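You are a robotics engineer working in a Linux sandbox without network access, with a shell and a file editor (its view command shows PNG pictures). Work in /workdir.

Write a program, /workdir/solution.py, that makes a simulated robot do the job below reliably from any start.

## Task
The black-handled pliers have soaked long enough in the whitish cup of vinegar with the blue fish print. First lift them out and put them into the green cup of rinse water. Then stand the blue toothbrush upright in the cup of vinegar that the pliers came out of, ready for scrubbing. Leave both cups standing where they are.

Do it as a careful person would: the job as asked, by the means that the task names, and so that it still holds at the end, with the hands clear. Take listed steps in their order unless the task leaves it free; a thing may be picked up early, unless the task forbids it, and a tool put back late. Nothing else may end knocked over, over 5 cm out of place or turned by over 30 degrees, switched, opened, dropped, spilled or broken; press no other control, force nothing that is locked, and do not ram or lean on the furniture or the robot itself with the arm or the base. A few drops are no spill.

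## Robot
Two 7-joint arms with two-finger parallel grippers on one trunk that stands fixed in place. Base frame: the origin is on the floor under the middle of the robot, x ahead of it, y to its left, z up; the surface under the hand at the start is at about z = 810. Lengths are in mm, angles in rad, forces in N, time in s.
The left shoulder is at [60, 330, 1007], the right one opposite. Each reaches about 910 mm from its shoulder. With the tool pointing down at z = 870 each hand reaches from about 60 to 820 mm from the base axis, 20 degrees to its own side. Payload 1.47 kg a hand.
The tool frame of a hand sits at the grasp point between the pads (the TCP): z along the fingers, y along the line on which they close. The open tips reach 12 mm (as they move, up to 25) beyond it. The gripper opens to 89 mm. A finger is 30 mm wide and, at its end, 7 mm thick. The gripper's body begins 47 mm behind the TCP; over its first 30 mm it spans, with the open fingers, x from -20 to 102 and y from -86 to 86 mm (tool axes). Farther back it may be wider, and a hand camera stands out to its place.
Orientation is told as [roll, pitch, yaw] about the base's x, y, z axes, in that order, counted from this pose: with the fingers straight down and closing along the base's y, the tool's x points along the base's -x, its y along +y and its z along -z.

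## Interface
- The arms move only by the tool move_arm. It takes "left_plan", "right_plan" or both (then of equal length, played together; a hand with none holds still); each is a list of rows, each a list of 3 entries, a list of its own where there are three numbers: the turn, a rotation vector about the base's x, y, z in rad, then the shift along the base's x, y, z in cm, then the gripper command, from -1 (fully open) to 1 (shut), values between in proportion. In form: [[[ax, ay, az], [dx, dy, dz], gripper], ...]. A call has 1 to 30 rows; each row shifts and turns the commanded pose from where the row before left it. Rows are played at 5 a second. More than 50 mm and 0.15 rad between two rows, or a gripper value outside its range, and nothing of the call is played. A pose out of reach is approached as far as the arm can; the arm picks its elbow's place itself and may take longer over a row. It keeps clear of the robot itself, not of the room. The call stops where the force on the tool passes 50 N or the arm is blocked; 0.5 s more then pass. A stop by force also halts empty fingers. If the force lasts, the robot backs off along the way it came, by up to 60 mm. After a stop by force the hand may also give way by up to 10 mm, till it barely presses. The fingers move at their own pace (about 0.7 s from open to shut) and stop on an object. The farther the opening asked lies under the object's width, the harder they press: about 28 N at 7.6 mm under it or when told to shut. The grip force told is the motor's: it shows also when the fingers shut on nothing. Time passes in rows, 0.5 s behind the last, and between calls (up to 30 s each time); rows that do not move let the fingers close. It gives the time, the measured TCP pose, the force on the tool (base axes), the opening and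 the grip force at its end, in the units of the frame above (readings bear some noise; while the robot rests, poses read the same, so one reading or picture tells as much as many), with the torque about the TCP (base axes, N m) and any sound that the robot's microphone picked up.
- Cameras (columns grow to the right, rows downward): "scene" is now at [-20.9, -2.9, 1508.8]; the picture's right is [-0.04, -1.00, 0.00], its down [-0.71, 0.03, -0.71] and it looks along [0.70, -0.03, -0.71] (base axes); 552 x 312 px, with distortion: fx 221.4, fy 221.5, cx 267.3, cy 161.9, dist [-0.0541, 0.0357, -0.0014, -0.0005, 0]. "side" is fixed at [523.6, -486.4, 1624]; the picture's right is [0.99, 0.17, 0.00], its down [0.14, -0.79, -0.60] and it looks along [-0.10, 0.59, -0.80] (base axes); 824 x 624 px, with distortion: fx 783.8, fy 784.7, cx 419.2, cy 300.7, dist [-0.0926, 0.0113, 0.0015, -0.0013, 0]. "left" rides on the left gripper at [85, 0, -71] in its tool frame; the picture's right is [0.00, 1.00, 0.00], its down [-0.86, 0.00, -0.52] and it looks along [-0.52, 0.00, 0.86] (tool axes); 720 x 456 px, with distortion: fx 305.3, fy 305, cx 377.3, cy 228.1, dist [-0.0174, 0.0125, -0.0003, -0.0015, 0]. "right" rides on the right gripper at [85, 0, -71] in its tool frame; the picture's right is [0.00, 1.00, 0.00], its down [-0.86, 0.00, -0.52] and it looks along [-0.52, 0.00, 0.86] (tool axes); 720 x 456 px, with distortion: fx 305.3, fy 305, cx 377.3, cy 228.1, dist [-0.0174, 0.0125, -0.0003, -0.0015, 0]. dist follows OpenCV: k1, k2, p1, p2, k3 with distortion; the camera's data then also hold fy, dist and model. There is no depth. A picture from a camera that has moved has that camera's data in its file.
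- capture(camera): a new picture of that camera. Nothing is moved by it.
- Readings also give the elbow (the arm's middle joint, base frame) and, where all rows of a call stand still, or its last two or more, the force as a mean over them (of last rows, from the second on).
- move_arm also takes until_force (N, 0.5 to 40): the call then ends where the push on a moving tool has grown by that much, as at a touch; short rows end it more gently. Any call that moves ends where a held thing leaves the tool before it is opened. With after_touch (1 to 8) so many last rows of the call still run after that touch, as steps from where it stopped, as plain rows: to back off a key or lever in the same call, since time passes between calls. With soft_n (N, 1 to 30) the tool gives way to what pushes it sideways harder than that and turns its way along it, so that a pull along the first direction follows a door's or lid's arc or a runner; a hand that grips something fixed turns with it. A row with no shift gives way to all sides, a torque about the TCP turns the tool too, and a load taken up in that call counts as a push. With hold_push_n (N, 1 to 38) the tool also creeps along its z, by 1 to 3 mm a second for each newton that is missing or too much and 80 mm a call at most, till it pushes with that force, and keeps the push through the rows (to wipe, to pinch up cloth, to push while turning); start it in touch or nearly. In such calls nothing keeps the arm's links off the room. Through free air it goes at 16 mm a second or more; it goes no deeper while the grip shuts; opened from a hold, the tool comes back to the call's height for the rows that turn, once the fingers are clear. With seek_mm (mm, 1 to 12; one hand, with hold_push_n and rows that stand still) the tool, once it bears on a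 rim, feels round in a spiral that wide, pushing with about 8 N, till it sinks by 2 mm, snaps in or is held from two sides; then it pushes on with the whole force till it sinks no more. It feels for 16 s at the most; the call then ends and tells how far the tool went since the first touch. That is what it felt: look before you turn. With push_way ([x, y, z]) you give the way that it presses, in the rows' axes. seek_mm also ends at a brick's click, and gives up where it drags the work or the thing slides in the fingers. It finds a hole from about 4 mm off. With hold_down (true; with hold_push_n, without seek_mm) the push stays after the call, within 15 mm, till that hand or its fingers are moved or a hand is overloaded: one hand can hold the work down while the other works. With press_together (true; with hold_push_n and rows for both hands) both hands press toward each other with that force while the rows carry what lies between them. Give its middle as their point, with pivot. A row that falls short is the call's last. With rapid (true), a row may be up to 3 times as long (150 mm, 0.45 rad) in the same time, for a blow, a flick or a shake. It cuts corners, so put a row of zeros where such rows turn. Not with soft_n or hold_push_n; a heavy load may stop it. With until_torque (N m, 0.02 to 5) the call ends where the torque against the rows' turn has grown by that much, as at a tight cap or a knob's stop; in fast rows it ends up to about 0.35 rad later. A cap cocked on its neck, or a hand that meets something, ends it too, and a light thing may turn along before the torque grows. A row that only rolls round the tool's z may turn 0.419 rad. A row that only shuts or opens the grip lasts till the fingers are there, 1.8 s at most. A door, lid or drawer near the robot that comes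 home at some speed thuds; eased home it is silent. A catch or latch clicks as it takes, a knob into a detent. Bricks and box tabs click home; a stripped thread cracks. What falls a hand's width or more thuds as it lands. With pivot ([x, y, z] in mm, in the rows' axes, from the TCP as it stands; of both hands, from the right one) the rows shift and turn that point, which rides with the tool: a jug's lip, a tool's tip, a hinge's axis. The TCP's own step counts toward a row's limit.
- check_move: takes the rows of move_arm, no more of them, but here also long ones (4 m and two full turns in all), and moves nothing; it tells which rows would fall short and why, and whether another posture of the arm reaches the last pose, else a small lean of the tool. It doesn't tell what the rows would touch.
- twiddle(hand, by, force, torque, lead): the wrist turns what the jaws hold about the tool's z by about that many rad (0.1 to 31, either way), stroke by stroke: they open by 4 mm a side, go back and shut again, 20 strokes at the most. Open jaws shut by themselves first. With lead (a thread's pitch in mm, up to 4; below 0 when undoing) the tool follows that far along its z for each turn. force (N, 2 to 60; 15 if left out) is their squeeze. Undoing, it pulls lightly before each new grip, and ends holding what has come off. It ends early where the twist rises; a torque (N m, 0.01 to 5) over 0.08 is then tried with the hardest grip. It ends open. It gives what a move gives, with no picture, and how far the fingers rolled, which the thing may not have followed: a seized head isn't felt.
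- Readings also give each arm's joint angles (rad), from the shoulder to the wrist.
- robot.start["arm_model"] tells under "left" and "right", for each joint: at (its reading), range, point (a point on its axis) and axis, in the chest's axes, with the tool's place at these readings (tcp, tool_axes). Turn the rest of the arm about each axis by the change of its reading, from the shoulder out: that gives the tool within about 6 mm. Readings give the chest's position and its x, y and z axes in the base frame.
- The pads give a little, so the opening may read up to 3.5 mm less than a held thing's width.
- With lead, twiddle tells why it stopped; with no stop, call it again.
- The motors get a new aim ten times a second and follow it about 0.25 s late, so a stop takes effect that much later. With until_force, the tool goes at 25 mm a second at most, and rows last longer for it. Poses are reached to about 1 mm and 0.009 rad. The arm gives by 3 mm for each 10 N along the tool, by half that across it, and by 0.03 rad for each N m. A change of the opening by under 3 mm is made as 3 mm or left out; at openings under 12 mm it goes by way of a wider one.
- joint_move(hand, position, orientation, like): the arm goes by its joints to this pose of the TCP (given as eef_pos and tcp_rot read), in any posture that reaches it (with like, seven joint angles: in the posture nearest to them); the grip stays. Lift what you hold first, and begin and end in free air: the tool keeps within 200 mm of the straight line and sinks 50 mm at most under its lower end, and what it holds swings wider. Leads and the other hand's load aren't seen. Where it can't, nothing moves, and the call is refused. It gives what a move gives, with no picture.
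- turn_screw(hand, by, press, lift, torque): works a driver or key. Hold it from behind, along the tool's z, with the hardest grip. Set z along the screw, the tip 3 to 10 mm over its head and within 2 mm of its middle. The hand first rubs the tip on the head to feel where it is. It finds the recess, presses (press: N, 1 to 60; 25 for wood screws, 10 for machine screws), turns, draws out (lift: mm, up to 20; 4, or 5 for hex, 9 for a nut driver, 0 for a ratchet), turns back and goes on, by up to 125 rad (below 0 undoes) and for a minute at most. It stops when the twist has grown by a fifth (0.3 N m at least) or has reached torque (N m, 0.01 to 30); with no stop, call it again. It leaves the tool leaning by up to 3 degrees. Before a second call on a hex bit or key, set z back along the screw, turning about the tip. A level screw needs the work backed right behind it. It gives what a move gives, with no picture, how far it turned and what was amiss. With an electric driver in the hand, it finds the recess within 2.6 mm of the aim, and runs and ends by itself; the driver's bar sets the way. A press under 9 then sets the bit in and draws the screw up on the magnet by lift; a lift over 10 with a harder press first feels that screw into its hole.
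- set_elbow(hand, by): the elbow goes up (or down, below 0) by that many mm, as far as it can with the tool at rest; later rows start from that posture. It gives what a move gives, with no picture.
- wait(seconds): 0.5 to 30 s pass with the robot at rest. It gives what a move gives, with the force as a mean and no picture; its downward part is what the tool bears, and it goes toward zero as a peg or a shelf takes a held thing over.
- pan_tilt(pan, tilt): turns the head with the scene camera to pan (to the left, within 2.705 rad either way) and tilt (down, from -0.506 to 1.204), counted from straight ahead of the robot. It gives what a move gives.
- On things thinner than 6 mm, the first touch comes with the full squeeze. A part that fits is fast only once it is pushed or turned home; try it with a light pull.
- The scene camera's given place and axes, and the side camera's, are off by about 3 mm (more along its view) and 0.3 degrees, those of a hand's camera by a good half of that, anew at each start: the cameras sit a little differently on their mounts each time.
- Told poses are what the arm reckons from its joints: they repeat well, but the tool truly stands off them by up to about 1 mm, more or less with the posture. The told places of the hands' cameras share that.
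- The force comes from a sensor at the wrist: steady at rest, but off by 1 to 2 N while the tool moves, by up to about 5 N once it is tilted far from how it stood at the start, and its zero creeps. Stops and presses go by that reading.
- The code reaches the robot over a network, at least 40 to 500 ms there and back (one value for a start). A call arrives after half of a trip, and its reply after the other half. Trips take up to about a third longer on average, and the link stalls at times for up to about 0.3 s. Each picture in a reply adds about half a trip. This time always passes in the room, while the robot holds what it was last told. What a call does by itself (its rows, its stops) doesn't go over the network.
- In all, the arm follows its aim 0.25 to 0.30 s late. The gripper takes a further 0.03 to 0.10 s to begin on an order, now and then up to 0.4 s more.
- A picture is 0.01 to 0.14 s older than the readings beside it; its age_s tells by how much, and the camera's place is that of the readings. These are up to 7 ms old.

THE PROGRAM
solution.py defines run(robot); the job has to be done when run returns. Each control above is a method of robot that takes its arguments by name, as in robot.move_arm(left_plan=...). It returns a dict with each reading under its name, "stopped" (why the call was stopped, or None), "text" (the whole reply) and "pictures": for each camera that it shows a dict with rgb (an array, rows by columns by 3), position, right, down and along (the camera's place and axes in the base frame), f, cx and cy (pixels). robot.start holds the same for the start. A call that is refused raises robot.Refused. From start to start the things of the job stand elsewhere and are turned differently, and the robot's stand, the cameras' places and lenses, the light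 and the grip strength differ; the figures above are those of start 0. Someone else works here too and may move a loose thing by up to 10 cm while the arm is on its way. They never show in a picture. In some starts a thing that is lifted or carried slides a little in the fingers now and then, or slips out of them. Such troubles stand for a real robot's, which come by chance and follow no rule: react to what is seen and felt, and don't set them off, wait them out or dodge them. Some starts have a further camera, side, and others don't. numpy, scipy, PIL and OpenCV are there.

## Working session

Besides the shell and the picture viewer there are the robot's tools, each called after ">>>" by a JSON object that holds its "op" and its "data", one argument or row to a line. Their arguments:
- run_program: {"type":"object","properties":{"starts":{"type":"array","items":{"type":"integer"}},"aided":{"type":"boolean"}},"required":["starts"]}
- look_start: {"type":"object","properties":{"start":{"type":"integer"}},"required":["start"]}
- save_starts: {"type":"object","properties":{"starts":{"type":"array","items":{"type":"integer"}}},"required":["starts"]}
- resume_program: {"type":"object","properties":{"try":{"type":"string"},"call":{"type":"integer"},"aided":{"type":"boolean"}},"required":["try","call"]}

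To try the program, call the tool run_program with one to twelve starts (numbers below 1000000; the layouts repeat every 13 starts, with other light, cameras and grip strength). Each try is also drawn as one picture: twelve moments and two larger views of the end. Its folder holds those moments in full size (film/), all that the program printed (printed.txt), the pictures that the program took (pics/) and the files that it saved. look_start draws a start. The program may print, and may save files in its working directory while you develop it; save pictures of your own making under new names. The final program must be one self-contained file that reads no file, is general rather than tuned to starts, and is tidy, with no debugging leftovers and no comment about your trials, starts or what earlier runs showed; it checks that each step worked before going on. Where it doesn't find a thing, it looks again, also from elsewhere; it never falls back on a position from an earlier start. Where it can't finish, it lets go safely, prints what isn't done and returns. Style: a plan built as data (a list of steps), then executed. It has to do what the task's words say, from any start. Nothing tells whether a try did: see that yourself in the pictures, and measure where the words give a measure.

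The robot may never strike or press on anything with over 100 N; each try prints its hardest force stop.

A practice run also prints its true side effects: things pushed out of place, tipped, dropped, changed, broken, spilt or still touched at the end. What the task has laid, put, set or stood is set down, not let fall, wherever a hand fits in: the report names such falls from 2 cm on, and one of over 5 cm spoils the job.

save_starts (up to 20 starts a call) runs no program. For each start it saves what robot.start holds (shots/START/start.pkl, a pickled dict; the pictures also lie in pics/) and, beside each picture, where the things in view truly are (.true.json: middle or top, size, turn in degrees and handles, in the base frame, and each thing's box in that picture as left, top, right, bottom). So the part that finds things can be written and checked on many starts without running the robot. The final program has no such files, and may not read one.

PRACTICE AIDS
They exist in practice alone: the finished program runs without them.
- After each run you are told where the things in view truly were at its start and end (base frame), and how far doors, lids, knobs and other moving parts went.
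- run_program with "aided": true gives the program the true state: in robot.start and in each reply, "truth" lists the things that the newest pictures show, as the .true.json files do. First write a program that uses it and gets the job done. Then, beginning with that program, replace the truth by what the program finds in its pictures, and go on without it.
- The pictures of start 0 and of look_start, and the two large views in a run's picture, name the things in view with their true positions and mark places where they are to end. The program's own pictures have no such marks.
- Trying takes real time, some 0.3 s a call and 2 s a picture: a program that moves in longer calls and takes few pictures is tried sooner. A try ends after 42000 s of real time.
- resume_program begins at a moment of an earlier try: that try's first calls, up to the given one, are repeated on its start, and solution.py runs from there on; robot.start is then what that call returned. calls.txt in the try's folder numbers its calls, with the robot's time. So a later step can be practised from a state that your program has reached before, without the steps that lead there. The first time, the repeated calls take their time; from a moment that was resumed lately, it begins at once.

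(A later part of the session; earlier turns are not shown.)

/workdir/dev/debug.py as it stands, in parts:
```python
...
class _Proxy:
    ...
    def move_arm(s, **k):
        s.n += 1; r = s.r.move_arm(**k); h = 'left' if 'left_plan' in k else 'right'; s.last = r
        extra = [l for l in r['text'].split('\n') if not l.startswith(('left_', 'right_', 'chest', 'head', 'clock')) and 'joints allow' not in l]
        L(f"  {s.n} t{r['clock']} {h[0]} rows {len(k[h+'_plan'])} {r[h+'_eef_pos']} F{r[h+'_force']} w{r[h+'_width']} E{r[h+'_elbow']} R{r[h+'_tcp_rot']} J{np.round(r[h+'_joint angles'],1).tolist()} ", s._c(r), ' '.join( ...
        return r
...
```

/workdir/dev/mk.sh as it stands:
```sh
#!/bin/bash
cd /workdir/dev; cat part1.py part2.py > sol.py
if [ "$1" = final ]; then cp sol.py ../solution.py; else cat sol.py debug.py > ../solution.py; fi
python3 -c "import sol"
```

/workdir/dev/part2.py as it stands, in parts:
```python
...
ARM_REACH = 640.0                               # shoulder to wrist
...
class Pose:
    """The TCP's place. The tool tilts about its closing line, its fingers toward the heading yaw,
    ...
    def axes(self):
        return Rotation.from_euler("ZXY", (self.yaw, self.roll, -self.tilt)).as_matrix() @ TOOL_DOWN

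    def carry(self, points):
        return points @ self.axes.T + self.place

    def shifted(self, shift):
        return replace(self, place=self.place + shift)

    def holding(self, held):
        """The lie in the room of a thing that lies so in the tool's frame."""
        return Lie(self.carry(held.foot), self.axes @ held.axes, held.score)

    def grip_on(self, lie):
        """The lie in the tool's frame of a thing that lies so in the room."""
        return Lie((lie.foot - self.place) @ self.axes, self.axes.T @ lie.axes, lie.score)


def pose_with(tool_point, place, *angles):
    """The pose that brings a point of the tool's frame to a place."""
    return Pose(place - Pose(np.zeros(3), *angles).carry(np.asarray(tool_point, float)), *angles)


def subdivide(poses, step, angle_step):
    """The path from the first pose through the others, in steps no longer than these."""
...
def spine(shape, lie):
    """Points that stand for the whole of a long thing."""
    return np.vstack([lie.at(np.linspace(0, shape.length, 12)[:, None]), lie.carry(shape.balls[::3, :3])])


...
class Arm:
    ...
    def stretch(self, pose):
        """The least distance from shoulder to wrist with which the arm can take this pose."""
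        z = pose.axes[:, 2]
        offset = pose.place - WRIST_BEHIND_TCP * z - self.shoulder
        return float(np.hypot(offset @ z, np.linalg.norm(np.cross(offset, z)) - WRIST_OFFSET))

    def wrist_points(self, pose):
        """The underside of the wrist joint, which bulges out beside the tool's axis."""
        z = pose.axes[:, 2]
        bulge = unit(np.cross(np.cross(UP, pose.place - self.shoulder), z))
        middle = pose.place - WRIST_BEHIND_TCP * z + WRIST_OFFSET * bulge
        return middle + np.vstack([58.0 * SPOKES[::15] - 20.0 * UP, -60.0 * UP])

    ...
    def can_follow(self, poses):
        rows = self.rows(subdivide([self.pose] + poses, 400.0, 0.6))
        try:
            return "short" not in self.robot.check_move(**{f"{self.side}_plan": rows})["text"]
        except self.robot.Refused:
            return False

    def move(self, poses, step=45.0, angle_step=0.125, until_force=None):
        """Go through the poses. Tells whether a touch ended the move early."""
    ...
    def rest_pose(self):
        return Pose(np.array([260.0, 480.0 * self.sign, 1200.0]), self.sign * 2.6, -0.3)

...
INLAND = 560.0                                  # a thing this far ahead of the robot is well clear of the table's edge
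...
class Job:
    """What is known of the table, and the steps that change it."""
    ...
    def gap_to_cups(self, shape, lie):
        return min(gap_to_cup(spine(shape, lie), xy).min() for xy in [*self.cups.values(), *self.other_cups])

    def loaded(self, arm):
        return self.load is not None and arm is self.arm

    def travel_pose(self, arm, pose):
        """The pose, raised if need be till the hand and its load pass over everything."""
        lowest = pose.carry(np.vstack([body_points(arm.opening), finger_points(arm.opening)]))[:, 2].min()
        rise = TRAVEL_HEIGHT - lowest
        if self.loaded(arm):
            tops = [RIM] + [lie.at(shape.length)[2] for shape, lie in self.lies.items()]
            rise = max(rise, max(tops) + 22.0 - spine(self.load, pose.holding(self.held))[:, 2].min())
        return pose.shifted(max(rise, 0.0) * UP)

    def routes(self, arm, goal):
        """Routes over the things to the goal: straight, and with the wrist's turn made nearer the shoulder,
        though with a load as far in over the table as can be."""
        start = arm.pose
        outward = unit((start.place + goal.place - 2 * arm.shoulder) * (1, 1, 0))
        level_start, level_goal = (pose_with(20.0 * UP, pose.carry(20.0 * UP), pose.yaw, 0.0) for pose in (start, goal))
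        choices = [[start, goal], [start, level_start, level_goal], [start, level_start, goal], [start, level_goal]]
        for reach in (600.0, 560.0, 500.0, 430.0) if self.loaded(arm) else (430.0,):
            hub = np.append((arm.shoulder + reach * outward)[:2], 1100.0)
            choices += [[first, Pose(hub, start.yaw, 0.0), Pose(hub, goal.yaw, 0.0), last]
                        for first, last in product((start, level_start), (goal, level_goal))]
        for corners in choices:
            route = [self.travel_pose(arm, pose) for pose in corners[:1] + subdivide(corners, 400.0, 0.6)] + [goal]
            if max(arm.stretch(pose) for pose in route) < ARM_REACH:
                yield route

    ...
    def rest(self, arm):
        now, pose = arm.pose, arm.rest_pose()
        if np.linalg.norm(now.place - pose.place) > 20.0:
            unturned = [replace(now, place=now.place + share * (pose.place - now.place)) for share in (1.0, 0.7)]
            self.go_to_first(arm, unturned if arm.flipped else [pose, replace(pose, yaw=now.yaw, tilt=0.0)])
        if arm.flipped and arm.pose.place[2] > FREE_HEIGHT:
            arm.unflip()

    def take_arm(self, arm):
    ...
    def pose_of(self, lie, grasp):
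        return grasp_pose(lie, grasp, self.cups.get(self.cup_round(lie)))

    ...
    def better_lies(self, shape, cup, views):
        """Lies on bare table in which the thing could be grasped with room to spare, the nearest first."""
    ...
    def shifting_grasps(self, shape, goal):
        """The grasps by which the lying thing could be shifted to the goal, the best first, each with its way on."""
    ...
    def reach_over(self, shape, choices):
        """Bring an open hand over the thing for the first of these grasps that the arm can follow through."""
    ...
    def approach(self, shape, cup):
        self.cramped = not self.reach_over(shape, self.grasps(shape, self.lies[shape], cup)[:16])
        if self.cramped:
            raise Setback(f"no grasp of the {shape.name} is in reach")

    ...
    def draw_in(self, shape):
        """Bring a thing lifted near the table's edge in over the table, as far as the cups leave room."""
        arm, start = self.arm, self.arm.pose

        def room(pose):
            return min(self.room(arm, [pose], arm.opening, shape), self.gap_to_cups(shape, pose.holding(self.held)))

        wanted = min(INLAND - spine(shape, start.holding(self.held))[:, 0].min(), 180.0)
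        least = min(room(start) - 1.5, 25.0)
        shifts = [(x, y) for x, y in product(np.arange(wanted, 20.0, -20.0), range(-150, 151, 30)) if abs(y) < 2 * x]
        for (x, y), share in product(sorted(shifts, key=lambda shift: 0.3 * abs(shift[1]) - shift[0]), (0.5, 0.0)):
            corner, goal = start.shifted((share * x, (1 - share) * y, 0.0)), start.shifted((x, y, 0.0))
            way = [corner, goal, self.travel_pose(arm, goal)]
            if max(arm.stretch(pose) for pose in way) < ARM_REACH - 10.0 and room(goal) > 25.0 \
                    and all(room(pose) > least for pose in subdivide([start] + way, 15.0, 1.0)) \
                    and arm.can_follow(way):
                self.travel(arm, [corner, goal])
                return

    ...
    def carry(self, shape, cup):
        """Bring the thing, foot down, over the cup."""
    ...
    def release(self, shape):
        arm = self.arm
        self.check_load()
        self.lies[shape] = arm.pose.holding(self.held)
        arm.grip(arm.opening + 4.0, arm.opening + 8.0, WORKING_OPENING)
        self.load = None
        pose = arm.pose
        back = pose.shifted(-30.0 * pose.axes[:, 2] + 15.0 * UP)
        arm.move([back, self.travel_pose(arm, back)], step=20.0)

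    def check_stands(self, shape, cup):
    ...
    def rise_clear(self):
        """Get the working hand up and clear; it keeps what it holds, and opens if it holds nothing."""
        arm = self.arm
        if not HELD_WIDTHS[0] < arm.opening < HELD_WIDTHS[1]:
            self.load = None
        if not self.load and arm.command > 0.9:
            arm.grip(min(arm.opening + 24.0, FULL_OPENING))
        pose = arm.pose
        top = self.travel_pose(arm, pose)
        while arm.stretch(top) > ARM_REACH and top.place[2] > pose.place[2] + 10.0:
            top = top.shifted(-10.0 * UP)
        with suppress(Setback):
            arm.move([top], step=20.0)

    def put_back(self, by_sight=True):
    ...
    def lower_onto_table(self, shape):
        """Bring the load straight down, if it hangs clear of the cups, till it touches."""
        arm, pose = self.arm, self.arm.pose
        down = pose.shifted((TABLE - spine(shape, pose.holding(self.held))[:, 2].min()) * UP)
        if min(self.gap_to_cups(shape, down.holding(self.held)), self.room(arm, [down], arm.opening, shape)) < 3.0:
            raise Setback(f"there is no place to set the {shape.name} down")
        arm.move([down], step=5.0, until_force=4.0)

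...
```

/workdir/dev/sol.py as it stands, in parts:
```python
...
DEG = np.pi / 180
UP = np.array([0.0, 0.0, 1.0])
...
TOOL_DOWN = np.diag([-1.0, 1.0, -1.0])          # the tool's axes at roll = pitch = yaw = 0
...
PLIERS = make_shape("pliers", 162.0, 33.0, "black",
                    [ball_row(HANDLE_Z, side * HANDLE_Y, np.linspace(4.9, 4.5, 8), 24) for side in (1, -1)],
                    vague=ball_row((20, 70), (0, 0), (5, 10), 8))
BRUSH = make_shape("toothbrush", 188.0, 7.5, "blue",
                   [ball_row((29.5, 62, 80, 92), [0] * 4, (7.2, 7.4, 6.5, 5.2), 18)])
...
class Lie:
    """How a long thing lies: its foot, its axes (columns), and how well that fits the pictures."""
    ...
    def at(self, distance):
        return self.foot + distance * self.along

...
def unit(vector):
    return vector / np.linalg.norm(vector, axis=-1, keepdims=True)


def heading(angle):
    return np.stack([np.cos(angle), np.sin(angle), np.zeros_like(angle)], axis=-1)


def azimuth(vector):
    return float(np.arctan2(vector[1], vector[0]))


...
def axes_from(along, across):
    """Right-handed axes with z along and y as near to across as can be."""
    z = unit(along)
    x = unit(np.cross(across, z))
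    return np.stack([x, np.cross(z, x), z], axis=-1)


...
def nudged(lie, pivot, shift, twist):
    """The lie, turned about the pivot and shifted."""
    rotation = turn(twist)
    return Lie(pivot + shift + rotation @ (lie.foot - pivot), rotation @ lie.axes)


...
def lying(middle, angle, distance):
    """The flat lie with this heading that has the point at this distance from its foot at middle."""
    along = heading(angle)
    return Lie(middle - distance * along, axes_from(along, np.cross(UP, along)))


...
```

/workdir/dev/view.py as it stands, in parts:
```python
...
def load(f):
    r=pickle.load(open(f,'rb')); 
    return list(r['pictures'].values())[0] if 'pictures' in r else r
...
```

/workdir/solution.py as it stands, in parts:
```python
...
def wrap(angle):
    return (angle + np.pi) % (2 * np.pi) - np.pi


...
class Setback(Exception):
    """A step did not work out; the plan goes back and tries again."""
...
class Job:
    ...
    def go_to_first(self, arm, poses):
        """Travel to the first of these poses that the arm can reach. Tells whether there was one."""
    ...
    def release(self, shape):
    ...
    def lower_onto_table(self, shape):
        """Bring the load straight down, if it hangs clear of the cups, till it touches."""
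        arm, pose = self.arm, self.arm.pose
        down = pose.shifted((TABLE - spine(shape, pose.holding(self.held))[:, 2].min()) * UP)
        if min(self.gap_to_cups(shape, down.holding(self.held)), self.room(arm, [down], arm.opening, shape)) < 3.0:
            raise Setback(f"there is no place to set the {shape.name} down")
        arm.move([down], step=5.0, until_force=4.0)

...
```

```bash
cd /workdir/dev; grep -c UNFLIP ../runs/048_*/log.txt; grep -A1 UNFLIP ../runs/048_*/log.txt | cut -c1-220 | head -40; awk '/== find toothbrush/{n++} n>=1' ../runs/048_start326/log.txt | cut -c1-200 | head -70
```

```text
../runs/048_start311/log.txt:0
../runs/048_start313/log.txt:1
../runs/048_start324/log.txt:1
../runs/048_start326/log.txt:0
../runs/048_start327/log.txt:0
../runs/048_start328/log.txt:0
../runs/048_start329/log.txt:2
../runs/048_start330/log.txt:0
../runs/048_start331/log.txt:0
../runs/048_start332/log.txt:0
../runs/048_start334/log.txt:0
../runs/048_start337/log.txt:0
../runs/048_start313/log.txt:   UNFLIP from [260.1, -480.5, 1200.5] [-0.906, -0.663, -0.342, 2.155, -2.449, -1.278, -1.002]
../runs/048_start313/log.txt-  80 t131.3 joint_move right [260.0, -480.0, 1199.8] [0.136, -0.916, -0.461, 2.011, -0.162, 1.763, -0.789] None 
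--
../runs/048_start324/log.txt:   UNFLIP from [363.6, 381.0, 1160.7] [-1.981, 0.129, 1.415, 1.709, -2.522, -1.653, 1.269]
../runs/048_start324/log.txt-  190 t374.6 joint_move left [259.9, 480.0, 1200.0] [0.124, -0.911, -0.459, 2.011, -0.154, 1.763, -0.801] None 
--
../runs/048_start329/log.txt:   UNFLIP from [259.5, -481.2, 1200.6] [-1.951, 1.286, 2.541, 1.728, 2.688, -1.653, -0.649]
../runs/048_start329/log.txt-   REFUSED it found no way there; nothing moved
--
../runs/048_start329/log.txt:   UNFLIP from [315.3, -322.5, 1156.6] [-1.456, 1.337, 2.761, 2.194, 2.314, -1.524, -2.719]
../runs/048_start329/log.txt-  179 t369.7 joint_move right [260.6, -480.0, 1199.5] [0.119, -0.915, -0.457, 2.016, -0.152, 1.754, -0.798] None 
== find toothbrush
  81 t135.9 r rows 8 [260.1, -480.0, 1200.4] F[-0.2, -0.3, -0.2] w88.9 E[-111.1, -522.9, 1154.9] R[-0.003, 0.306, -2.604] J[-2.4, 1.2, 2.6, 2.0, -0.5, 1.9, -0.3]   
  83 t139.2 l rows 13 [555.1, 240.7, 984.8] F[-1.3, -0.1, 0.1] w88.9 E[54.9, 375.2, 1301.0] R[-0.007, 0.763, 2.957] J[0.7, -0.3, -0.6, 2.5, -0.8, 0.1, 0.6]   
  84 capture left 
    find_lying foot[658.7 305.6 815. ] lean 90 az -105 s0.86
== approach toothbrush vinegar
  85 t141.3 l rows 1 [554.8, 241.1, 984.6] F[-1.2, -0.1, 0.0] w26.2 E[54.0, 375.1, 1301.0] R[-0.007, 0.763, 2.958] J[0.7, -0.3, -0.6, 2.5, -0.8, 0.1, 0.6]   
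  87 t147.0 l rows 21 [620.2, 157.4, 898.9] F[-0.1, 0.1, 0.7] w26.2 E[212.0, 223.8, 1239.9] R[0.0, 0.262, -1.827] J[0.7, 0.5, -0.4, 1.6, -0.1, 1.1, 1.7]   
   grasp left 255 -15 [ 1.  -0.3  0. ] [  0.   0. 162.]
== take toothbrush
  88 capture left 
    find_lying foot[659.  306.3 815. ] lean 90 az -105 s0.85
  89 t150.7 l rows 9 [618.9, 157.2, 859.4] F[0.3, -0.1, 0.7] w26.2 E[220.0, 217.0, 1231.0] R[-0.002, 0.262, -1.827] J[0.7, 0.6, -0.4, 1.7, -0.1, 1.0, 1.7]  blue[704,240,818]y-92t0 
  90 capture left 
    find_lying foot[0. 0. 0.] lean 0 az 0 s0.00
!! SETBACK the toothbrush did not show under the hand
== recover
  91 t154.2 l rows 11 [617.9, 156.7, 1067.0] F[0.2, -0.1, 0.6] w26.2 E[204.0, 237.0, 1250.1] R[-0.002, 0.262, -1.829] J[0.7, 0.4, -0.4, 1.2, -0.1, 1.5, 1.6]   
== find toothbrush
  92 t155.7 l rows 1 [617.9, 156.7, 1067.4] F[0.1, 0.0, 0.6] w88.9 E[204.0, 237.0, 1250.1] R[0.0, 0.262, -1.829] J[0.7, 0.4, -0.4, 1.2, -0.1, 1.5, 1.6]   
  94 t160.0 l rows 18 [557.2, 244.2, 984.4] F[-1.2, 0.0, -0.5] w88.9 E[55.9, 374.9, 1300.9] R[-0.004, 0.761, 2.964] J[0.7, -0.2, -0.6, 2.5, -0.8, 0.1, 0.6]   
  95 capture left 
    find_lying foot[709.2 334.6 815. ] lean 90 az -93 s0.87
== approach toothbrush vinegar
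!! SETBACK no grasp of the toothbrush is in reach
== recover
  96 t161.9 l rows 4 [557.1, 244.0, 1058.8] F[-1.0, -0.3, -0.1] w88.9 E[26.0, 416.0, 1290.0] R[-0.004, 0.761, 2.964] J[0.8, -0.4, -0.7, 2.4, -0.7, 0.3, 0.5]   
== find toothbrush
  98 t163.6 l rows 5 [623.5, 264.0, 985.1] F[-1.3, -0.1, -0.1] w88.9 E[107.8, 334.9, 1300.8] R[0.003, 0.765, 3.027] J[1.1, -0.0, -1.0, 2.4, -0.2, 0.0, 0.1]   
  99 capture left 
    cups W[728.4  78.3]0.93
    cups W[728.6  79. ]0.96
    find_lying foot[708.8 334.1 815. ] lean 90 az -93 s0.87
== make_room toothbrush vinegar
  101 t167.2 l rows 11 [648.9, 186.9, 1190.4] F[-0.4, 0.2, 0.8] w88.9 E[178.9, 238.0, 1264.0] R[-0.002, 0.532, -2.381] J[0.9, 0.4, -0.6, 1.1, -0.2, 1.4, 1.1]   
  102 capture left 
  104 t171.7 l rows 18 [664.9, 307.2, 1190.2] F[-0.6, -0.7, -1.2] w88.9 E[210.9, 320.0, 1263.1] R[0.007, 0.543, 2.105] J[0.3, 0.4, -0.6, 1.1, 0.7, 1.6, -1.3]   
  105 capture left 
  106 t173.9 l rows 1 [664.8, 307.2, 1190.2] F[-0.5, -0.6, -1.3] w25.8 E[210.9, 320.0, 1263.1] R[0.007, 0.543, 2.106] J[0.3, 0.4, -0.6, 1.1, 0.7, 1.6, -1.3]   
!! SETBACK there is no way to shift the toothbrush
== recover
  107 t196.7 l rows 1 [664.8, 307.2, 1190.2] F[-0.7, -0.7, -1.2] w25.8 E[210.9, 320.0, 1263.1] R[0.007, 0.543, 2.106] J[0.3, 0.4, -0.6, 1.1, 0.7, 1.6, -1.3]   
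== find toothbrush
  108 t198.1 l rows 1 [664.8, 307.2, 1190.2] F[-0.9, -0.6, -1.2] w88.9 E[210.9, 320.0, 1263.1] R[0.007, 0.543, 2.106] J[0.3, 0.4, -0.6, 1.1, 0.7, 1.6, -1.3]   
  110 t201.0 l rows 11 [622.9, 264.1, 985.1] F[-1.0, -0.2, -0.4] w88.9 E[106.0, 326.7, 1301.2] R[-0.009, 0.758, 3.021] J[0.4, -0.0, -0.3, 2.4, -0.1, 0.0, 0.1]   
  111 capture left 
    cups W[728.6  79.5]0.97
    cups W[728.6  79.5]0.97
    find_lying foot[708.7 334.3 815. ] lean 90 az -93 s0.87
== make_room toothbrush vinegar
  113 t204.7 l rows 11 [649.5, 187.0, 1190.3] F[-0.5, 0.1, 1.0] w88.9 E[190.1, 270.0, 1268.1] R[0.005, 0.539, -2.375] J[0.4, 0.3, -0.0, 1.1, -0.5, 1.5, 1.2]   
  114 capture left 
  116 t209.2 l rows 18 [665.8, 307.4, 1189.8] F[-0.7, -0.4, -1.2] w88.9 E[201.9, 349.1, 1268.2] R[-0.005, 0.539, 2.095] J[-0.1, 0.3, -0.1, 1.1, 0.5, 1.5, -1.2]   
  117 capture left 
  118 t211.6 l rows 1 [665.7, 307.4, 1190.0] F[-0.6, -0.4, -1.0] w25.5 E[201.9, 349.1, 1268.2] R[-0.005, 0.539, 2.096] J[-0.1, 0.3, -0.1, 1.1, 0.5, 1.5, -1.2]   
!! SETBACK there is no way to shift the toothbrush
== recover
  119 t234.1 l rows 1 [665.7, 307.4, 1190.0] F[-0.6, -0.6, -1.1] w25.5 E[201.9, 349.1, 1268.2] R[-0.005, 0.539, 2.096] J[-0.1, 0.3, -0.1, 1.1, 0.5, 1.5, -1.2]   
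== find toothbrush
  120 t235.6 l rows 1 [665.7, 307.4, 1190.0] F[-0.6, -0.5, -0.9] w88.5 E[201.9, 349.1, 1268.2] R[-0.005, 0.539, 2.096] J[-0.1, 0.3, -0.1, 1.1, 0.5, 1.5, -1.2]   
  122 t238.5 l rows 11 [622.8, 263.1, 985.3] F[-1.2, -0.2, 0.2] w88.5 E[106.1, 323.1, 1300.9] R[0.011, 0.759, 3.032] J[-0.0, -0.0, 0.2, 2.4, 0.1, 0.0, -0.1]   
  123 capture left 
    cups W[728.7  79.7]0.96
    cups W[728.6  79.7]0.96
    find_lying foot[708.9 334.2 815. ] lean 90 az -93 s0.87
== make_room toothbrush vinegar
  125 t242.0 l rows 11 [649.5, 187.8, 1191.2] F[-0.5, -0.1, 1.3] w88.5 E[204.9, 292.0, 1264.0] R[-0.002, 0.536, -2.383] J[0.1, 0.4, 0.5, 1.1, -0.7, 1.6, 1.3]   
  126 capture left 
  128 t246.3 l rows 17 [666.0, 306.9, 1190.2] F[-0.7, -0.7, -0.9] w88.5 E[197.0, 376.1, 1267.0] R[-0.009, 0.539, 2.103] J[-0.5, 0.3, 0.5, 1.1, 0.3, 1.4, -1.1]   
  129 capture left 
```

View /workdir/runs/048_start326/film.png

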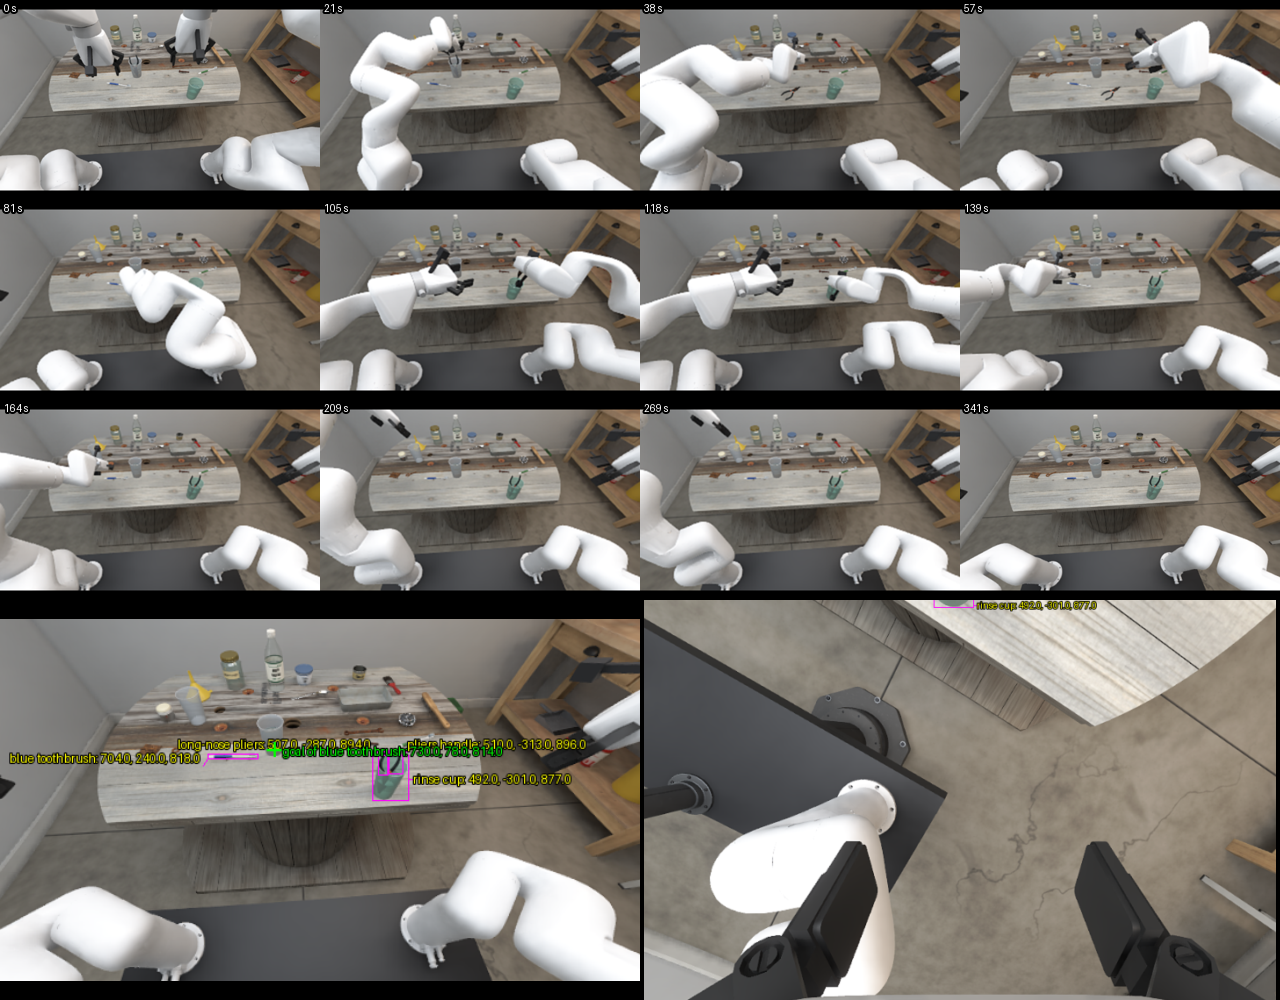

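```bash
cd /workdir/dev; cat mock.py; cat m3.py; awk '/forced drop/{n++} n>=2' ../runs/048_start330/log.txt | cut -c1-170 | sed -n 1,60p | grep -v "^== re"; grep -B12 -A3 "fell short" ../runs/048_start329/log.txt | cut -c1-260
```

```text
import pickle,sys,time,glob,json
import sol as S
from sol import *
np.set_printoptions(precision=1,suppress=True)
class R:
    class Refused(Exception): pass
def job_for(s):
    r=R(); r.start=pickle.load(open(f'../shots/{s}/start.pkl','rb')); j=Job(r); th={}
    for k in (s,s+13,s+26):
      for f in glob.glob(f'../shots/{k}/pics/*.true.json'):
        for t in json.load(open(f))['things']: th.setdefault(t['name'],t)
    vin=np.array(th['long-nose pliers']['centre'][:2])+[-11,6]
    j.cups={'vinegar':vin,'rinse':np.array(th['rinse cup']['centre'][:2])}
    al=np.sin(20*DEG)*heading(17*DEG)+np.cos(20*DEG)*UP
    j.lies[PLIERS]=Lie(np.append(vin+(-20.5,-2),813),axes_from(al,heading(115*DEG)))
    b=th['blue toothbrush']; j.lies[BRUSH]=lying(np.append(b['centre'][:2],815),b['yaw']*DEG,95)
    return j
def show(j,shape,cup,n=2):
    t=time.time(); g=j.grasps(shape,cup); t=time.time()-t
    o=f'{len(g)} ({t:.1f}s)'
    for x in g[:n]:
        p=j.pose_of(shape,x); h=j.way_up(shape,p)[1]; e=j.entries(x.arm,shape,h,cup)[0]; d=way_into_cup(shape,h,j.cups[cup],e[1])[-1]
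        o+=f' | {x.arm.side} {np.round(p.angles/DEG)} tipz {p.carry(24.8*UP)[2]:.0f} in {np.round(d.angles/DEG)} rise {least_rise(d,j.cups[cup])}'
    return o
if __name__=='__main__':
  for s in range(13):
    j=job_for(s); print(s,'P',show(j,PLIERS,'rinse'))
    j.lies[PLIERS]=Lie(np.append(j.cups['rinse'],813),np.eye(3)); print(s,'B',show(j,BRUSH,'vinegar'))
import sys,cv2,numpy as np,runpic as R
run=sys.argv[1]; ks=[int(x) for x in sys.argv[2:]]
c=R.caps(run)
ims=[]
for k in ks:
    im=np.ascontiguousarray(c[k]['rgb'][...,::-1]).copy(); cv2.putText(im,str(k),(10,30),0,1,(0,0,255),2); ims.append(im)
while len(ims)%2: ims.append(np.zeros_like(ims[0]))
cv2.imwrite('m1.png',np.vstack([np.hstack(ims[i:i+2]) for i in range(0,len(ims),2)]))
  112 t230.2 l rows 10 [597.9, 17.7, 835.0] F[-0.3, -0.6, 0.5] w25.9 E[289.1, 287.3, 1192.2] R[0.005, 0.004, 2.697] J[0.1, 0.8, 0.6, 1.5, -0.5, 1.0, 0.4]  long[648,-22,815]y159t1 stopped in row 10 (left hand): the force on the tool changed by as much as was as
  113 t231.4 l rows 1 [598.3, 16.6, 834.9] F[-0.3, -0.1, 0.2] w25.9 E[289.8, 285.1, 1191.1] R[0.0, -0.003, 2.696] J[0.1, 0.8, 0.6, 1.5, -0.5, 1.1, 0.4]   
  114 capture left 
    find_lying foot[0. 0. 0.] lean 0 az 0 s0.00
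  115 t234.5 l rows 4 [598.1, 16.9, 834.9] F[-0.3, -0.1, -0.1] w12.7 E[289.8, 285.1, 1191.1] R[0.0, -0.003, 2.696] J[0.1, 0.8, 0.6, 1.5, -0.5, 1.1, 0.4]  long[656,-26,816]y155t0 
   pose [154.   0.   0.] held foot [-19.8   0.1  20. ] top [142.2  -0.2  19.5]
  116 t236.1 l rows 3 [598.3, 16.0, 845.2] F[-0.5, -0.1, -1.0] w12.5 E[287.1, 284.0, 1194.0] R[-0.002, -0.003, 2.696] J[0.1, 0.7, 0.6, 1.5, -0.5, 1.1, 0.4]  long[657,-27,821]y155t5 
  117 t241.1 l rows 20 [632.6, 4.8, 845.8] F[-0.3, 0.1, -0.5] w12.0 E[311.9, 274.9, 1156.0] R[0.002, -0.005, 1.937] J[0.1, 0.9, 0.7, 1.2, -0.6, 1.2, -0.4]  long[650,-67,821]y116t5 
  118 t243.7 l rows 6 [631.0, 3.4, 835.0] F[-0.2, 0.0, 0.7] w11.5 E[313.1, 275.1, 1154.0] R[0.002, -0.004, 1.93] J[0.1, 0.9, 0.7, 1.3, -0.6, 1.2, -0.4]  long[649,-69,816]y115t0 stopped in row 6 (left hand): the force on the tool changed by as much as was asked
== release pliers
  119 t245.7 l rows 3 [630.9, 3.3, 835.1] F[-0.4, 0.1, 0.2] w25.9 E[313.1, 275.1, 1154.0] R[0.002, -0.004, 1.93] J[0.1, 0.9, 0.7, 1.3, -0.6, 1.2, -0.4]  long[648,-69,815]y115t1 
  120 t249.4 l rows 13 [629.8, 4.4, 1053.8] F[-0.3, -0.4, -0.1] w25.9 E[292.1, 202.1, 1141.9] R[-0.005, 0.005, 1.928] J[0.4, 0.9, 0.6, 0.4, -0.5, 1.8, -0.6]   left hand out of reach, approached as far as the arm can: row 13 (row 13: the arm is stretched; short
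!! SETBACK the left arm fell short of its pose
!! SETBACK the left arm fell short of its pose
== recover
  121 t250.6 l rows 1 [629.9, 4.6, 1053.8] F[-0.3, -0.4, 0.1] w25.9 E[292.1, 202.1, 1141.9] R[-0.007, 0.005, 1.93] J[0.4, 0.9, 0.6, 0.4, -0.5, 1.8, -0.6]   
== find pliers
```

```bash
cd /workdir/dev; grep -B8 -A6 "== recover" ../runs/048_start332/log.txt | head -40 | cut -c1-260
```

```text
== lift pliers
  15 t35.6 l rows 6 [587.9, 80.2, 984.6] F[0.2, -0.1, -1.0] w8.7 E[177.0, 255.9, 1271.0] R[-0.203, 0.398, -2.836] J[0.5, 0.3, 0.1, 1.7, -0.5, 1.1, 1.2]  long[598,51,898]y-177t82 
  16 t38.2 l rows 9 [585.9, 79.0, 1132.2] F[-0.2, -0.4, -0.8] w8.7 E[154.1, 263.0, 1280.9] R[-0.195, 0.517, -2.857] J[0.6, 0.2, 0.1, 1.4, -0.6, 1.4, 1.1]  long[605,52,1047]y138t89 
  17 capture left long[605,51,1046]y138t89
    find_held foot[599.3  61.  966.2] lean 1 az -6 s0.75
  19 t40.9 l rows 5 [609.0, -98.9, 1035.4] F[-0.8, 0.1, -0.6] w8.7 E[238.1, 127.0, 1132.1] R[-0.185, 0.537, -2.808] J[0.8, 1.0, 0.1, 0.5, -0.6, 1.6, 1.2]  long[631,-127,951]y128t90 fish[608,0,851]y-143t86 
  20 t42.4 l rows 3 [609.0, -100.1, 1034.6] F[-0.3, 0.0, 0.5] w30.4 E[239.0, 123.8, 1126.8] R[-0.187, 0.536, -2.81] J[0.8, 1.0, 0.1, 0.5, -0.6, 1.7, 1.2]  long[654,-165,817]y127t2 
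  21 t43.7 l rows 1 [609.0, -100.1, 1034.5] F[-0.5, 0.0, 0.4] w0.0 E[239.0, 123.8, 1126.8] R[-0.187, 0.536, -2.81] J[0.8, 1.0, 0.1, 0.5, -0.6, 1.7, 1.2]  long[653,-165,815]y127t1 
== recover
  22 t44.9 l rows 1 [609.0, -100.1, 1034.5] F[-0.5, -0.2, 0.5] w23.9 E[239.0, 123.8, 1126.8] R[-0.187, 0.536, -2.81] J[0.8, 1.0, 0.1, 0.5, -0.6, 1.7, 1.2]   
  23 t46.0 l rows 1 [608.6, -99.6, 1040.3] F[-0.4, 0.0, 0.6] w23.9 E[240.9, 120.1, 1115.9] R[-0.183, 0.538, -2.807] J[0.9, 1.0, 0.0, 0.4, -0.6, 1.7, 1.2]   
== find pliers
  24 t47.7 l rows 1 [608.6, -99.4, 1040.1] F[-0.2, 0.0, 0.4] w88.7 E[240.9, 120.1, 1115.9] R[-0.183, 0.538, -2.807] J[0.9, 1.0, 0.0, 0.4, -0.6, 1.7, 1.2]   
  26 t51.2 r rows 12 [380.0, -88.3, 1053.3] F[0.2, -0.5, 0.4] w88.7 E[-137.0, -324.0, 1230.2] R[0.002, 0.759, -2.501] J[0.1, -0.9, 0.5, 2.7, 0.8, 0.6, -0.6]   
  27 capture right 
--
  52 t68.6 r rows 8 [537.5, -256.1, 1026.5] F[0.1, -0.1, 0.2] w88.7 E[20.0, -449.1, 1277.0] R[0.007, 1.059, -2.456] J[0.9, -0.5, -0.8, 2.6, 1.2, 0.2, -1.8]   
  53 capture right 
    cups G[446.5 -38.9]0.94
    cups G[446.5 -38.9]0.94
    cups G[446.5 -38.9]0.94
    find_lying foot[613.8 -93.5 815. ] lean 90 az -53 s0.75
== approach pliers rinse
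!! SETBACK no grasp of the pliers is in reach
== recover
  54 t72.1 r rows 2 [537.1, -257.2, 1057.6] F[-0.1, -0.2, -0.2] w88.7 E[1.0, -435.0, 1279.1] R[0.009, 1.057, -2.458] J[0.8, -0.5, -0.7, 2.5, 1.1, 0.2, -1.6]   
== find pliers
  55 check right hand would fall short: row 2 (row 2: the arm would meet the other arm; short by 12.0 mm and 0.07 rad; another posture of the arm reaches the last pose)
  56 check right hand would fall short: row 3, 4, 5, 6 (row 3: the arm would meet the other arm; short by 4.0 mm and 0.192 rad; another posture of the arm reaches the last pose)
  57 check right hand would fall short: row 3, 4, 5, 6 (row 3: the arm would meet the other arm; short by 4.0 mm and 0.192 rad; another posture of the arm reaches the last pose)
  58 check right hand would fall short: row 2, 3, 4 (row 2: the arm would meet the other arm; short by 25.0 mm and 0.175 rad; another posture of the arm reaches the last pose)
--
  71 check right hand would fall short: row 2, 3, 4, 5 (row 2: the arm would meet the other arm; short by 43.0 mm and 0.436 rad; no clear posture reaches the last pose from here)
  72 check right hand would fall short: row 2, 3, 4, 5, 6, 7 (row 2: the arm would meet the other arm; short by 154.0 mm and 0.471 rad; no clear posture reaches the last pose from h
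  74 t85.2 r rows 12 [259.5, -480.1, 1200.6] F[-0.1, -0.2, 0.3] w88.7 E[-142.1, -393.8, 1216.0] R[0.004, 0.302, -2.6] J[0.2, -0.9, -0.5, 2.0, -0.2, 1.8, -0.7]   
  75 t87.0 r rows 1 [259.6, -480.1, 1200.6] F[0.1, -0.1, 0.3] w26.0 E[-142.1, -393.8, 1216.0] R[0.002, 0.302, -2.599] J[0.2, -0.9, -0.5, 2.0, -0.2, 1.8, -0.7]   
  76 check right hand would fall short: row 5, 6, 7, 8, 9, 10, 11 (row 5: the arm would meet the other arm; short by 11.0 mm and 0.0 rad; no clear posture reaches the last pose from
  77 check right hand would fall short: row 6, 7, 8, 9, 10, 11, 12 (row 6: the arm would meet the other arm; short by 11.0 mm and 0.0 rad; no clear posture reaches the last pose fro
  78 check right hand would fall short: row 6, 7, 8, 9, 10, 11, 12 (row 6: the arm would meet the other arm; short by 11.0 mm and 0.0 rad; no clear posture reaches the last pose fro
!! SETBACK there is no way to shift the pliers
```

```bash
cd /workdir/dev; cp part2.py part2_v10.py; cat part1.py part2.py > sol_old.py; python3 - <<'E'
s=open('part2.py').read()
def rep(a,b):
    global s
    assert s.count(a)==1,(a,s.count(a))
    s=s.replace(a,b)
rep("""    def wrist_points(self, pose):
""","""    def within_reach(self, pose, way, farthest):
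        \"\"\"The pose, shifted this way till the arm can take it, though no farther than so far.\"\"\"
        poses = [pose.shifted(distance * way) for distance in np.linspace(0.0, farthest, 25)]
        return next((pose for pose in poses if self.stretch(pose) < ARM_REACH - 8.0), poses[-1])

    def wrist_points(self, pose):
""")
rep("""    def travel_pose(self, arm, pose):
""","""    def room_under_way(self, arm, poses):
        \"\"\"The least gap that the hand, and its load if it has one, leave on the way through these poses.\"\"\"
        path = poses[:1] + subdivide(poses, 20.0, 0.2)
        gaps = [self.gap_to_cups(self.load, pose.holding(self.held)) for pose in path if self.loaded(arm)]
        return min(gaps + [self.room(arm, path, arm.opening, self.load)])

    def travel_pose(self, arm, pose):
""")
rep("""    def routes(self, arm, goal):
        \"\"\"Routes over the things to the goal: straight, and with the wrist's turn made nearer the shoulder,
        though with a load as far in over the table as can be.\"\"\"
        start = arm.pose
        outward = unit((start.place + goal.place - 2 * arm.shoulder) * (1, 1, 0))
        level_start, level_goal = (pose_with(20.0 * UP, pose.carry(20.0 * UP), pose.yaw, 0.0) for pose in (start, goal))
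        choices = [[start, goal], [start, level_start, level_goal], [start, level_start, goal], [start, level_goal]]
        for reach in (600.0, 560.0, 500.0, 430.0) if self.loaded(arm) else (430.0,):
            hub = np.append((arm.shoulder + reach * outward)[:2], 1100.0)
            choices += [[first, Pose(hub, start.yaw, 0.0), Pose(hub, goal.yaw, 0.0), last]
                        for first, last in product((start, level_start), (goal, level_goal))]
        for corners in choices:
            route = [self.travel_pose(arm, pose) for pose in corners[:1] + subdivide(corners, 400.0, 0.6)] + [goal]
""","""    def way_clear(self, arm, pose):
        \"\"\"The poses by which the hand rises to travel: straight up, and at full stretch inward if there is room.\"\"\"
        top = self.travel_pose(arm, pose)
        if arm.stretch(top) < ARM_REACH:
            return [top]
        knee = arm.within_reach(top, -UP, top.place[2] - pose.place[2])
        for swing in (0.0, 0.7, -0.7):
            way = [knee, arm.within_reach(top, heading(azimuth(arm.shoulder - pose.place) + swing), 200.0)]
            if self.room_under_way(arm, way) > 6.0:
                return way
        return [knee]

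    def routes(self, arm, goal):
        \"\"\"Routes over the things to the goal: straight, and with the wrist's turn made nearer the shoulder,
        though with a load as far in over the table as can be.\"\"\"
        rise, fall = self.way_clear(arm, arm.pose), self.way_clear(arm, goal)[::-1]
        start, end = (pose.shifted((top.place - pose.place) * (1, 1, 0))
                      for pose, top in ((arm.pose, rise[-1]), (goal, fall[0])))
        outward = unit((start.place + end.place - 2 * arm.shoulder) * (1, 1, 0))
        level_start, level_end = (pose_with(20.0 * UP, pose.carry(20.0 * UP), pose.yaw, 0.0) for pose in (start, end))
        choices = [[start, end], [start, level_start, level_end], [start, level_start, end], [start, level_end]]
        for reach in (600.0, 560.0, 500.0, 430.0) if self.loaded(arm) else (430.0,):
            hub = np.append((arm.shoulder + reach * outward)[:2], 1100.0)
            choices += [[first, Pose(hub, start.yaw, 0.0), Pose(hub, end.yaw, 0.0), last]
                        for first, last in product((start, level_start), (end, level_end))]
        for corners in choices:
            over = [self.travel_pose(arm, pose) for pose in corners[:1] + subdivide(corners, 400.0, 0.6)]
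            route = rise[:-1] + over + fall[1:] + [goal]
""")
rep("""        arm, start = self.arm, self.arm.pose

        def room(pose):
            return min(self.room(arm, [pose], arm.opening, shape), self.gap_to_cups(shape, pose.holding(self.held)))

        wanted = min(INLAND - spine(shape, start.holding(self.held))[:, 0].min(), 180.0)
        least = min(room(start) - 1.5, 25.0)
""","""        arm, start = self.arm, self.arm.pose
        wanted = min(INLAND - spine(shape, start.holding(self.held))[:, 0].min(), 180.0)
        least = min(self.room_under_way(arm, [start]) - 1.5, 25.0)
""")
rep("""            if max(arm.stretch(pose) for pose in way) < ARM_REACH - 10.0 and room(goal) > 25.0 \\
                    and all(room(pose) > least for pose in subdivide([start] + way, 15.0, 1.0)) \\
                    and arm.can_follow(way):
""","""            if max(arm.stretch(pose) for pose in way) < ARM_REACH - 10.0 and self.room_under_way(arm, [goal]) > 25.0 \\
                    and self.room_under_way(arm, [start] + way) > least and arm.can_follow(way):
""")
rep("""        arm.move([back, self.travel_pose(arm, back)], step=20.0)
""","""        arm.move([back] + self.way_clear(arm, back), step=20.0)
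""")
rep("""        pose = arm.pose
        top = self.travel_pose(arm, pose)
        while arm.stretch(top) > ARM_REACH and top.place[2] > pose.place[2] + 10.0:
            top = top.shifted(-10.0 * UP)
        with suppress(Setback):
            arm.move([top], step=20.0)
""","""        with suppress(Setback):
            arm.move(self.way_clear(arm, arm.pose), step=20.0)
""")
rep("""        if min(self.gap_to_cups(shape, down.holding(self.held)), self.room(arm, [down], arm.opening, shape)) < 3.0:
""","""        if self.room_under_way(arm, [pose, down]) < 3.0:
""")
open('part2.py','w').write(s)
E
./mk.sh; awk 'length>120' sol.py
cat > cover.py <<'E'
import sys,pickle,glob,json,importlib,time
import numpy as np
from multiprocessing import Pool
S=importlib.import_module(sys.argv[1]); globals().update({k:v for k,v in vars(S).items() if not k.startswith('__')})
np.set_printoptions(precision=0,suppress=True)
class R:
    class Refused(Exception): pass
class V:
    cues={'bare':None}
    def sample(s,im,p): return ((p[:,0]>340)&(p[:,0]<790)&(np.abs(p[:,1]-20)<380)).astype(float)
def job_for(s):
    r=R(); r.start=pickle.load(open(f'../shots/{s}/start.pkl','rb')); j=Job(r); th={}
    for k in (s,s+13,s+26):
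      for f in glob.glob(f'../shots/{k}/pics/*.true.json'):
        for t in json.load(open(f))['things']: th.setdefault(t['name'],t)
    vin=np.array(th['long-nose pliers']['centre'][:2])+[-11,6]
    j.cups={'vinegar':vin,'rinse':np.array(th['rinse cup']['centre'][:2],float)}
    al=np.sin(15*DEG)*heading(0*DEG)+np.cos(15*DEG)*UP
    j.lies[PLIERS]=Lie(np.append(j.cups['rinse']+(-10,-15),813),axes_from(al,heading(90*DEG)))
    b=th['blue toothbrush']; j.lies[BRUSH]=lying(np.append(b['centre'][:2],815),b['yaw']*DEG,95)
    return j
def put(arm,pose):
    arm.readings[arm.side+'_eef_pos']=pose.place; arm.readings[arm.side+'_tcp_rot']=Rotation.from_matrix(pose.axes@TOOL_DOWN).as_euler('xyz'); arm.yaw=pose.yaw
Arm.can_follow=lambda s,p: len(subdivide([s.pose]+p,400,.6))<=30
def mv(s,p,*a,**k):
    if p: put(s,p[-1])
    return False
Arm.move=mv
def ot(s,o): s.readings[s.side+'_width']=o
Arm.open_to=ot
def full(j):
    j.approach(BRUSH,'vinegar'); pose=j.pose_of(j.lies[BRUSH],j.grasp); put(j.arm,pose); ot(j.arm,12.); j.load=BRUSH; j.held=pose.grip_on(j.lies.pop(BRUSH))
    put(j.arm,pose.shifted(60*UP)); j.draw_in(BRUSH); j.carry(BRUSH,'vinegar')
def one(a):
    s,k=a; j=job_for(s); rng=np.random.default_rng(s*1000+k); far=float(sys.argv[3]); lie0=j.lies[BRUSH]
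    for _ in range(100):
        lie=nudged(lie0,lie0.at(95),rng.uniform(.5,1)*far*heading(rng.uniform(0,7)),rng.uniform(-1,1)*far/200*UP)
        if j.gap_to_cups(BRUSH,lie)>6 and lie.at(95)[0]>350: break
    j.lies[BRUSH]=lie
    for arm in j.arms: put(arm,arm.rest_pose())
    tag=f'{s} {lie.at(95)[:2]} az {azimuth(lie.along)/DEG:.0f}'
    try: full(j); return 'direct',tag
    except Setback as e:
        if j.load: return 'NOCARRY',tag
    for goal in islice(j.better_lies(BRUSH,'vinegar',[V()]),40):
        if j.reach_over(BRUSH,j.shifting_grasps(BRUSH,goal)[:3]): break
    else: return 'NOSHIFT',tag
    j.lies[BRUSH]=goal
    try: full(j); return 'shift',tag
    except Setback as e: return 'AFTER',tag+str(e)
if __name__=='__main__':
    t=time.time()
    with Pool() as p: res=p.map(one,[(s,k) for s in range(13) for k in range(int(sys.argv[2]))],1)
    print(Counter(r[0] for r in res),round(time.time()-t))
    for r in res:
        if r[0].isupper(): print(*r)
E
nproc; export OMP_NUM_THREADS=1 OPENBLAS_NUM_THREADS=1; timeout 270 python3 cover.py sol_old 12 100; timeout 270 python3 cover.py sol 12 100
```

```text
2
Counter({'direct': 130, 'shift': 25, 'AFTER': 1}) 45
AFTER 9 [668. 192.] az 2no grasp of the toothbrush is in reach
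Counter({'direct': 130, 'shift': 26}) 44
```

```bash
cd /workdir/dev; export OMP_NUM_THREADS=1 OPENBLAS_NUM_THREADS=1; cat > cover1.py <<'E'
from cover import *
for s,xy,az in ((1,(704,240),-93),(5,(790,252),6),(1,(720,260),-100),(6,(690,250),-95),(9,(690,270),20)):
    j=job_for(s); j.lies[BRUSH]=lying(np.append(xy,815.),az*DEG,95)
    for arm in j.arms: put(arm,arm.rest_pose())
    try: full(j); print(s,'direct'); continue
    except Setback as e: print(s,e,end=' ')
    for n,goal in enumerate(islice(j.better_lies(BRUSH,'vinegar',[V()]),40)):
        if j.reach_over(BRUSH,j.shifting_grasps(BRUSH,goal)[:3]): print('shift',n,goal.at(95),round(azimuth(goal.along)/DEG),j.grasp.holds[0].point,round(j.grasp.tilt/DEG)); break
    else: print('NOSHIFT')
E
python3 cover1.py sol_old; python3 cover1.py sol; timeout 500 python3 cover.py sol 30 220
```

```text
1 no grasp of the toothbrush is in reach NOSHIFT
5 no grasp of the toothbrush is in reach NOSHIFT
1 no grasp of the toothbrush is in reach NOSHIFT
6 no grasp of the toothbrush is in reach shift 0 [690. 290. 815.] -95 [ 0.  0. 70.] -10
9 no grasp of the toothbrush is in reach shift 0 [650. 270. 815.] 45 [ 0.  0. 70.] -10
1 no grasp of the toothbrush is in reach shift 0 [664. 240. 815.] -118 [ 0.  0. 70.] -10
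5 no grasp of the toothbrush is in reach shift 8 [670. 293. 815.] 56 [  0.   0. 130.] 24
1 no grasp of the toothbrush is in reach shift 0 [720. 260. 815.] -125 [ 0.  0. 70.] -10
6 no grasp of the toothbrush is in reach shift 0 [690. 290. 815.] -95 [ 0.  0. 70.] -10
9 no grasp of the toothbrush is in reach shift 0 [650. 270. 815.] 45 [ 0.  0. 70.] -10
Counter({'direct': 273, 'shift': 108, 'NOSHIFT': 9}) 235
NOSHIFT 0 [ 605. -103.] az -7
NOSHIFT 1 [741. 142.] az -141
NOSHIFT 1 [802. 318.] az -83
NOSHIFT 2 [530. 150.] az -124
NOSHIFT 6 [726.  82.] az -108
NOSHIFT 6 [605.  48.] az -125
NOSHIFT 6 [786. 212.] az -115
NOSHIFT 8 [495.  28.] az -6
NOSHIFT 8 [604.   7.] az -4
```

```bash
cd /workdir/dev; cat > far.py <<'E'

_carry = Job.carry
_done = set()
def _far(job, shape, cup):
    if shape is BRUSH and not _done:
        _done.add(1); arm = job.arm
        rng = np.random.default_rng(int(abs(job.robot.start['left_eef_pos'][0]) * 10))
        now = arm.pose; lie0 = now.holding(job.held)
        for _ in range(3000):
            mid = np.array([rng.uniform(600, 740), rng.uniform(-200, 300), 815.0]); az = rng.uniform(-np.pi, np.pi)
            lie = lying(mid, az, 95); pts = spine(shape, lie)
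            if pts[:, 0].max() > 775 or (pts[:, 0] > 660).any() and (np.abs(pts[:, 1] - 50) > 285).any(): continue
            pose = pose_with(job.held.foot, lie.foot + 50 * UP, now.yaw + wrap(az - azimuth(lie0.along)), now.tilt)
            if not -0.5 < arm.sign * pose.yaw < 5.5 or arm.stretch(job.travel_pose(arm, pose)) < 645 or arm.stretch(pose) > 625: continue
            if job.room_under_way(arm, [pose, pose.shifted(-50 * UP)]) < 12: continue
            if job.go_to_first(arm, [pose]):
                job.lower_onto_table(shape); job.release(shape); raise Setback('laid far')
    _carry(job, shape, cup)
Job.carry = _far
E
./mk.sh; cat far.py >> ../solution.py
```

```text
(no output)
```

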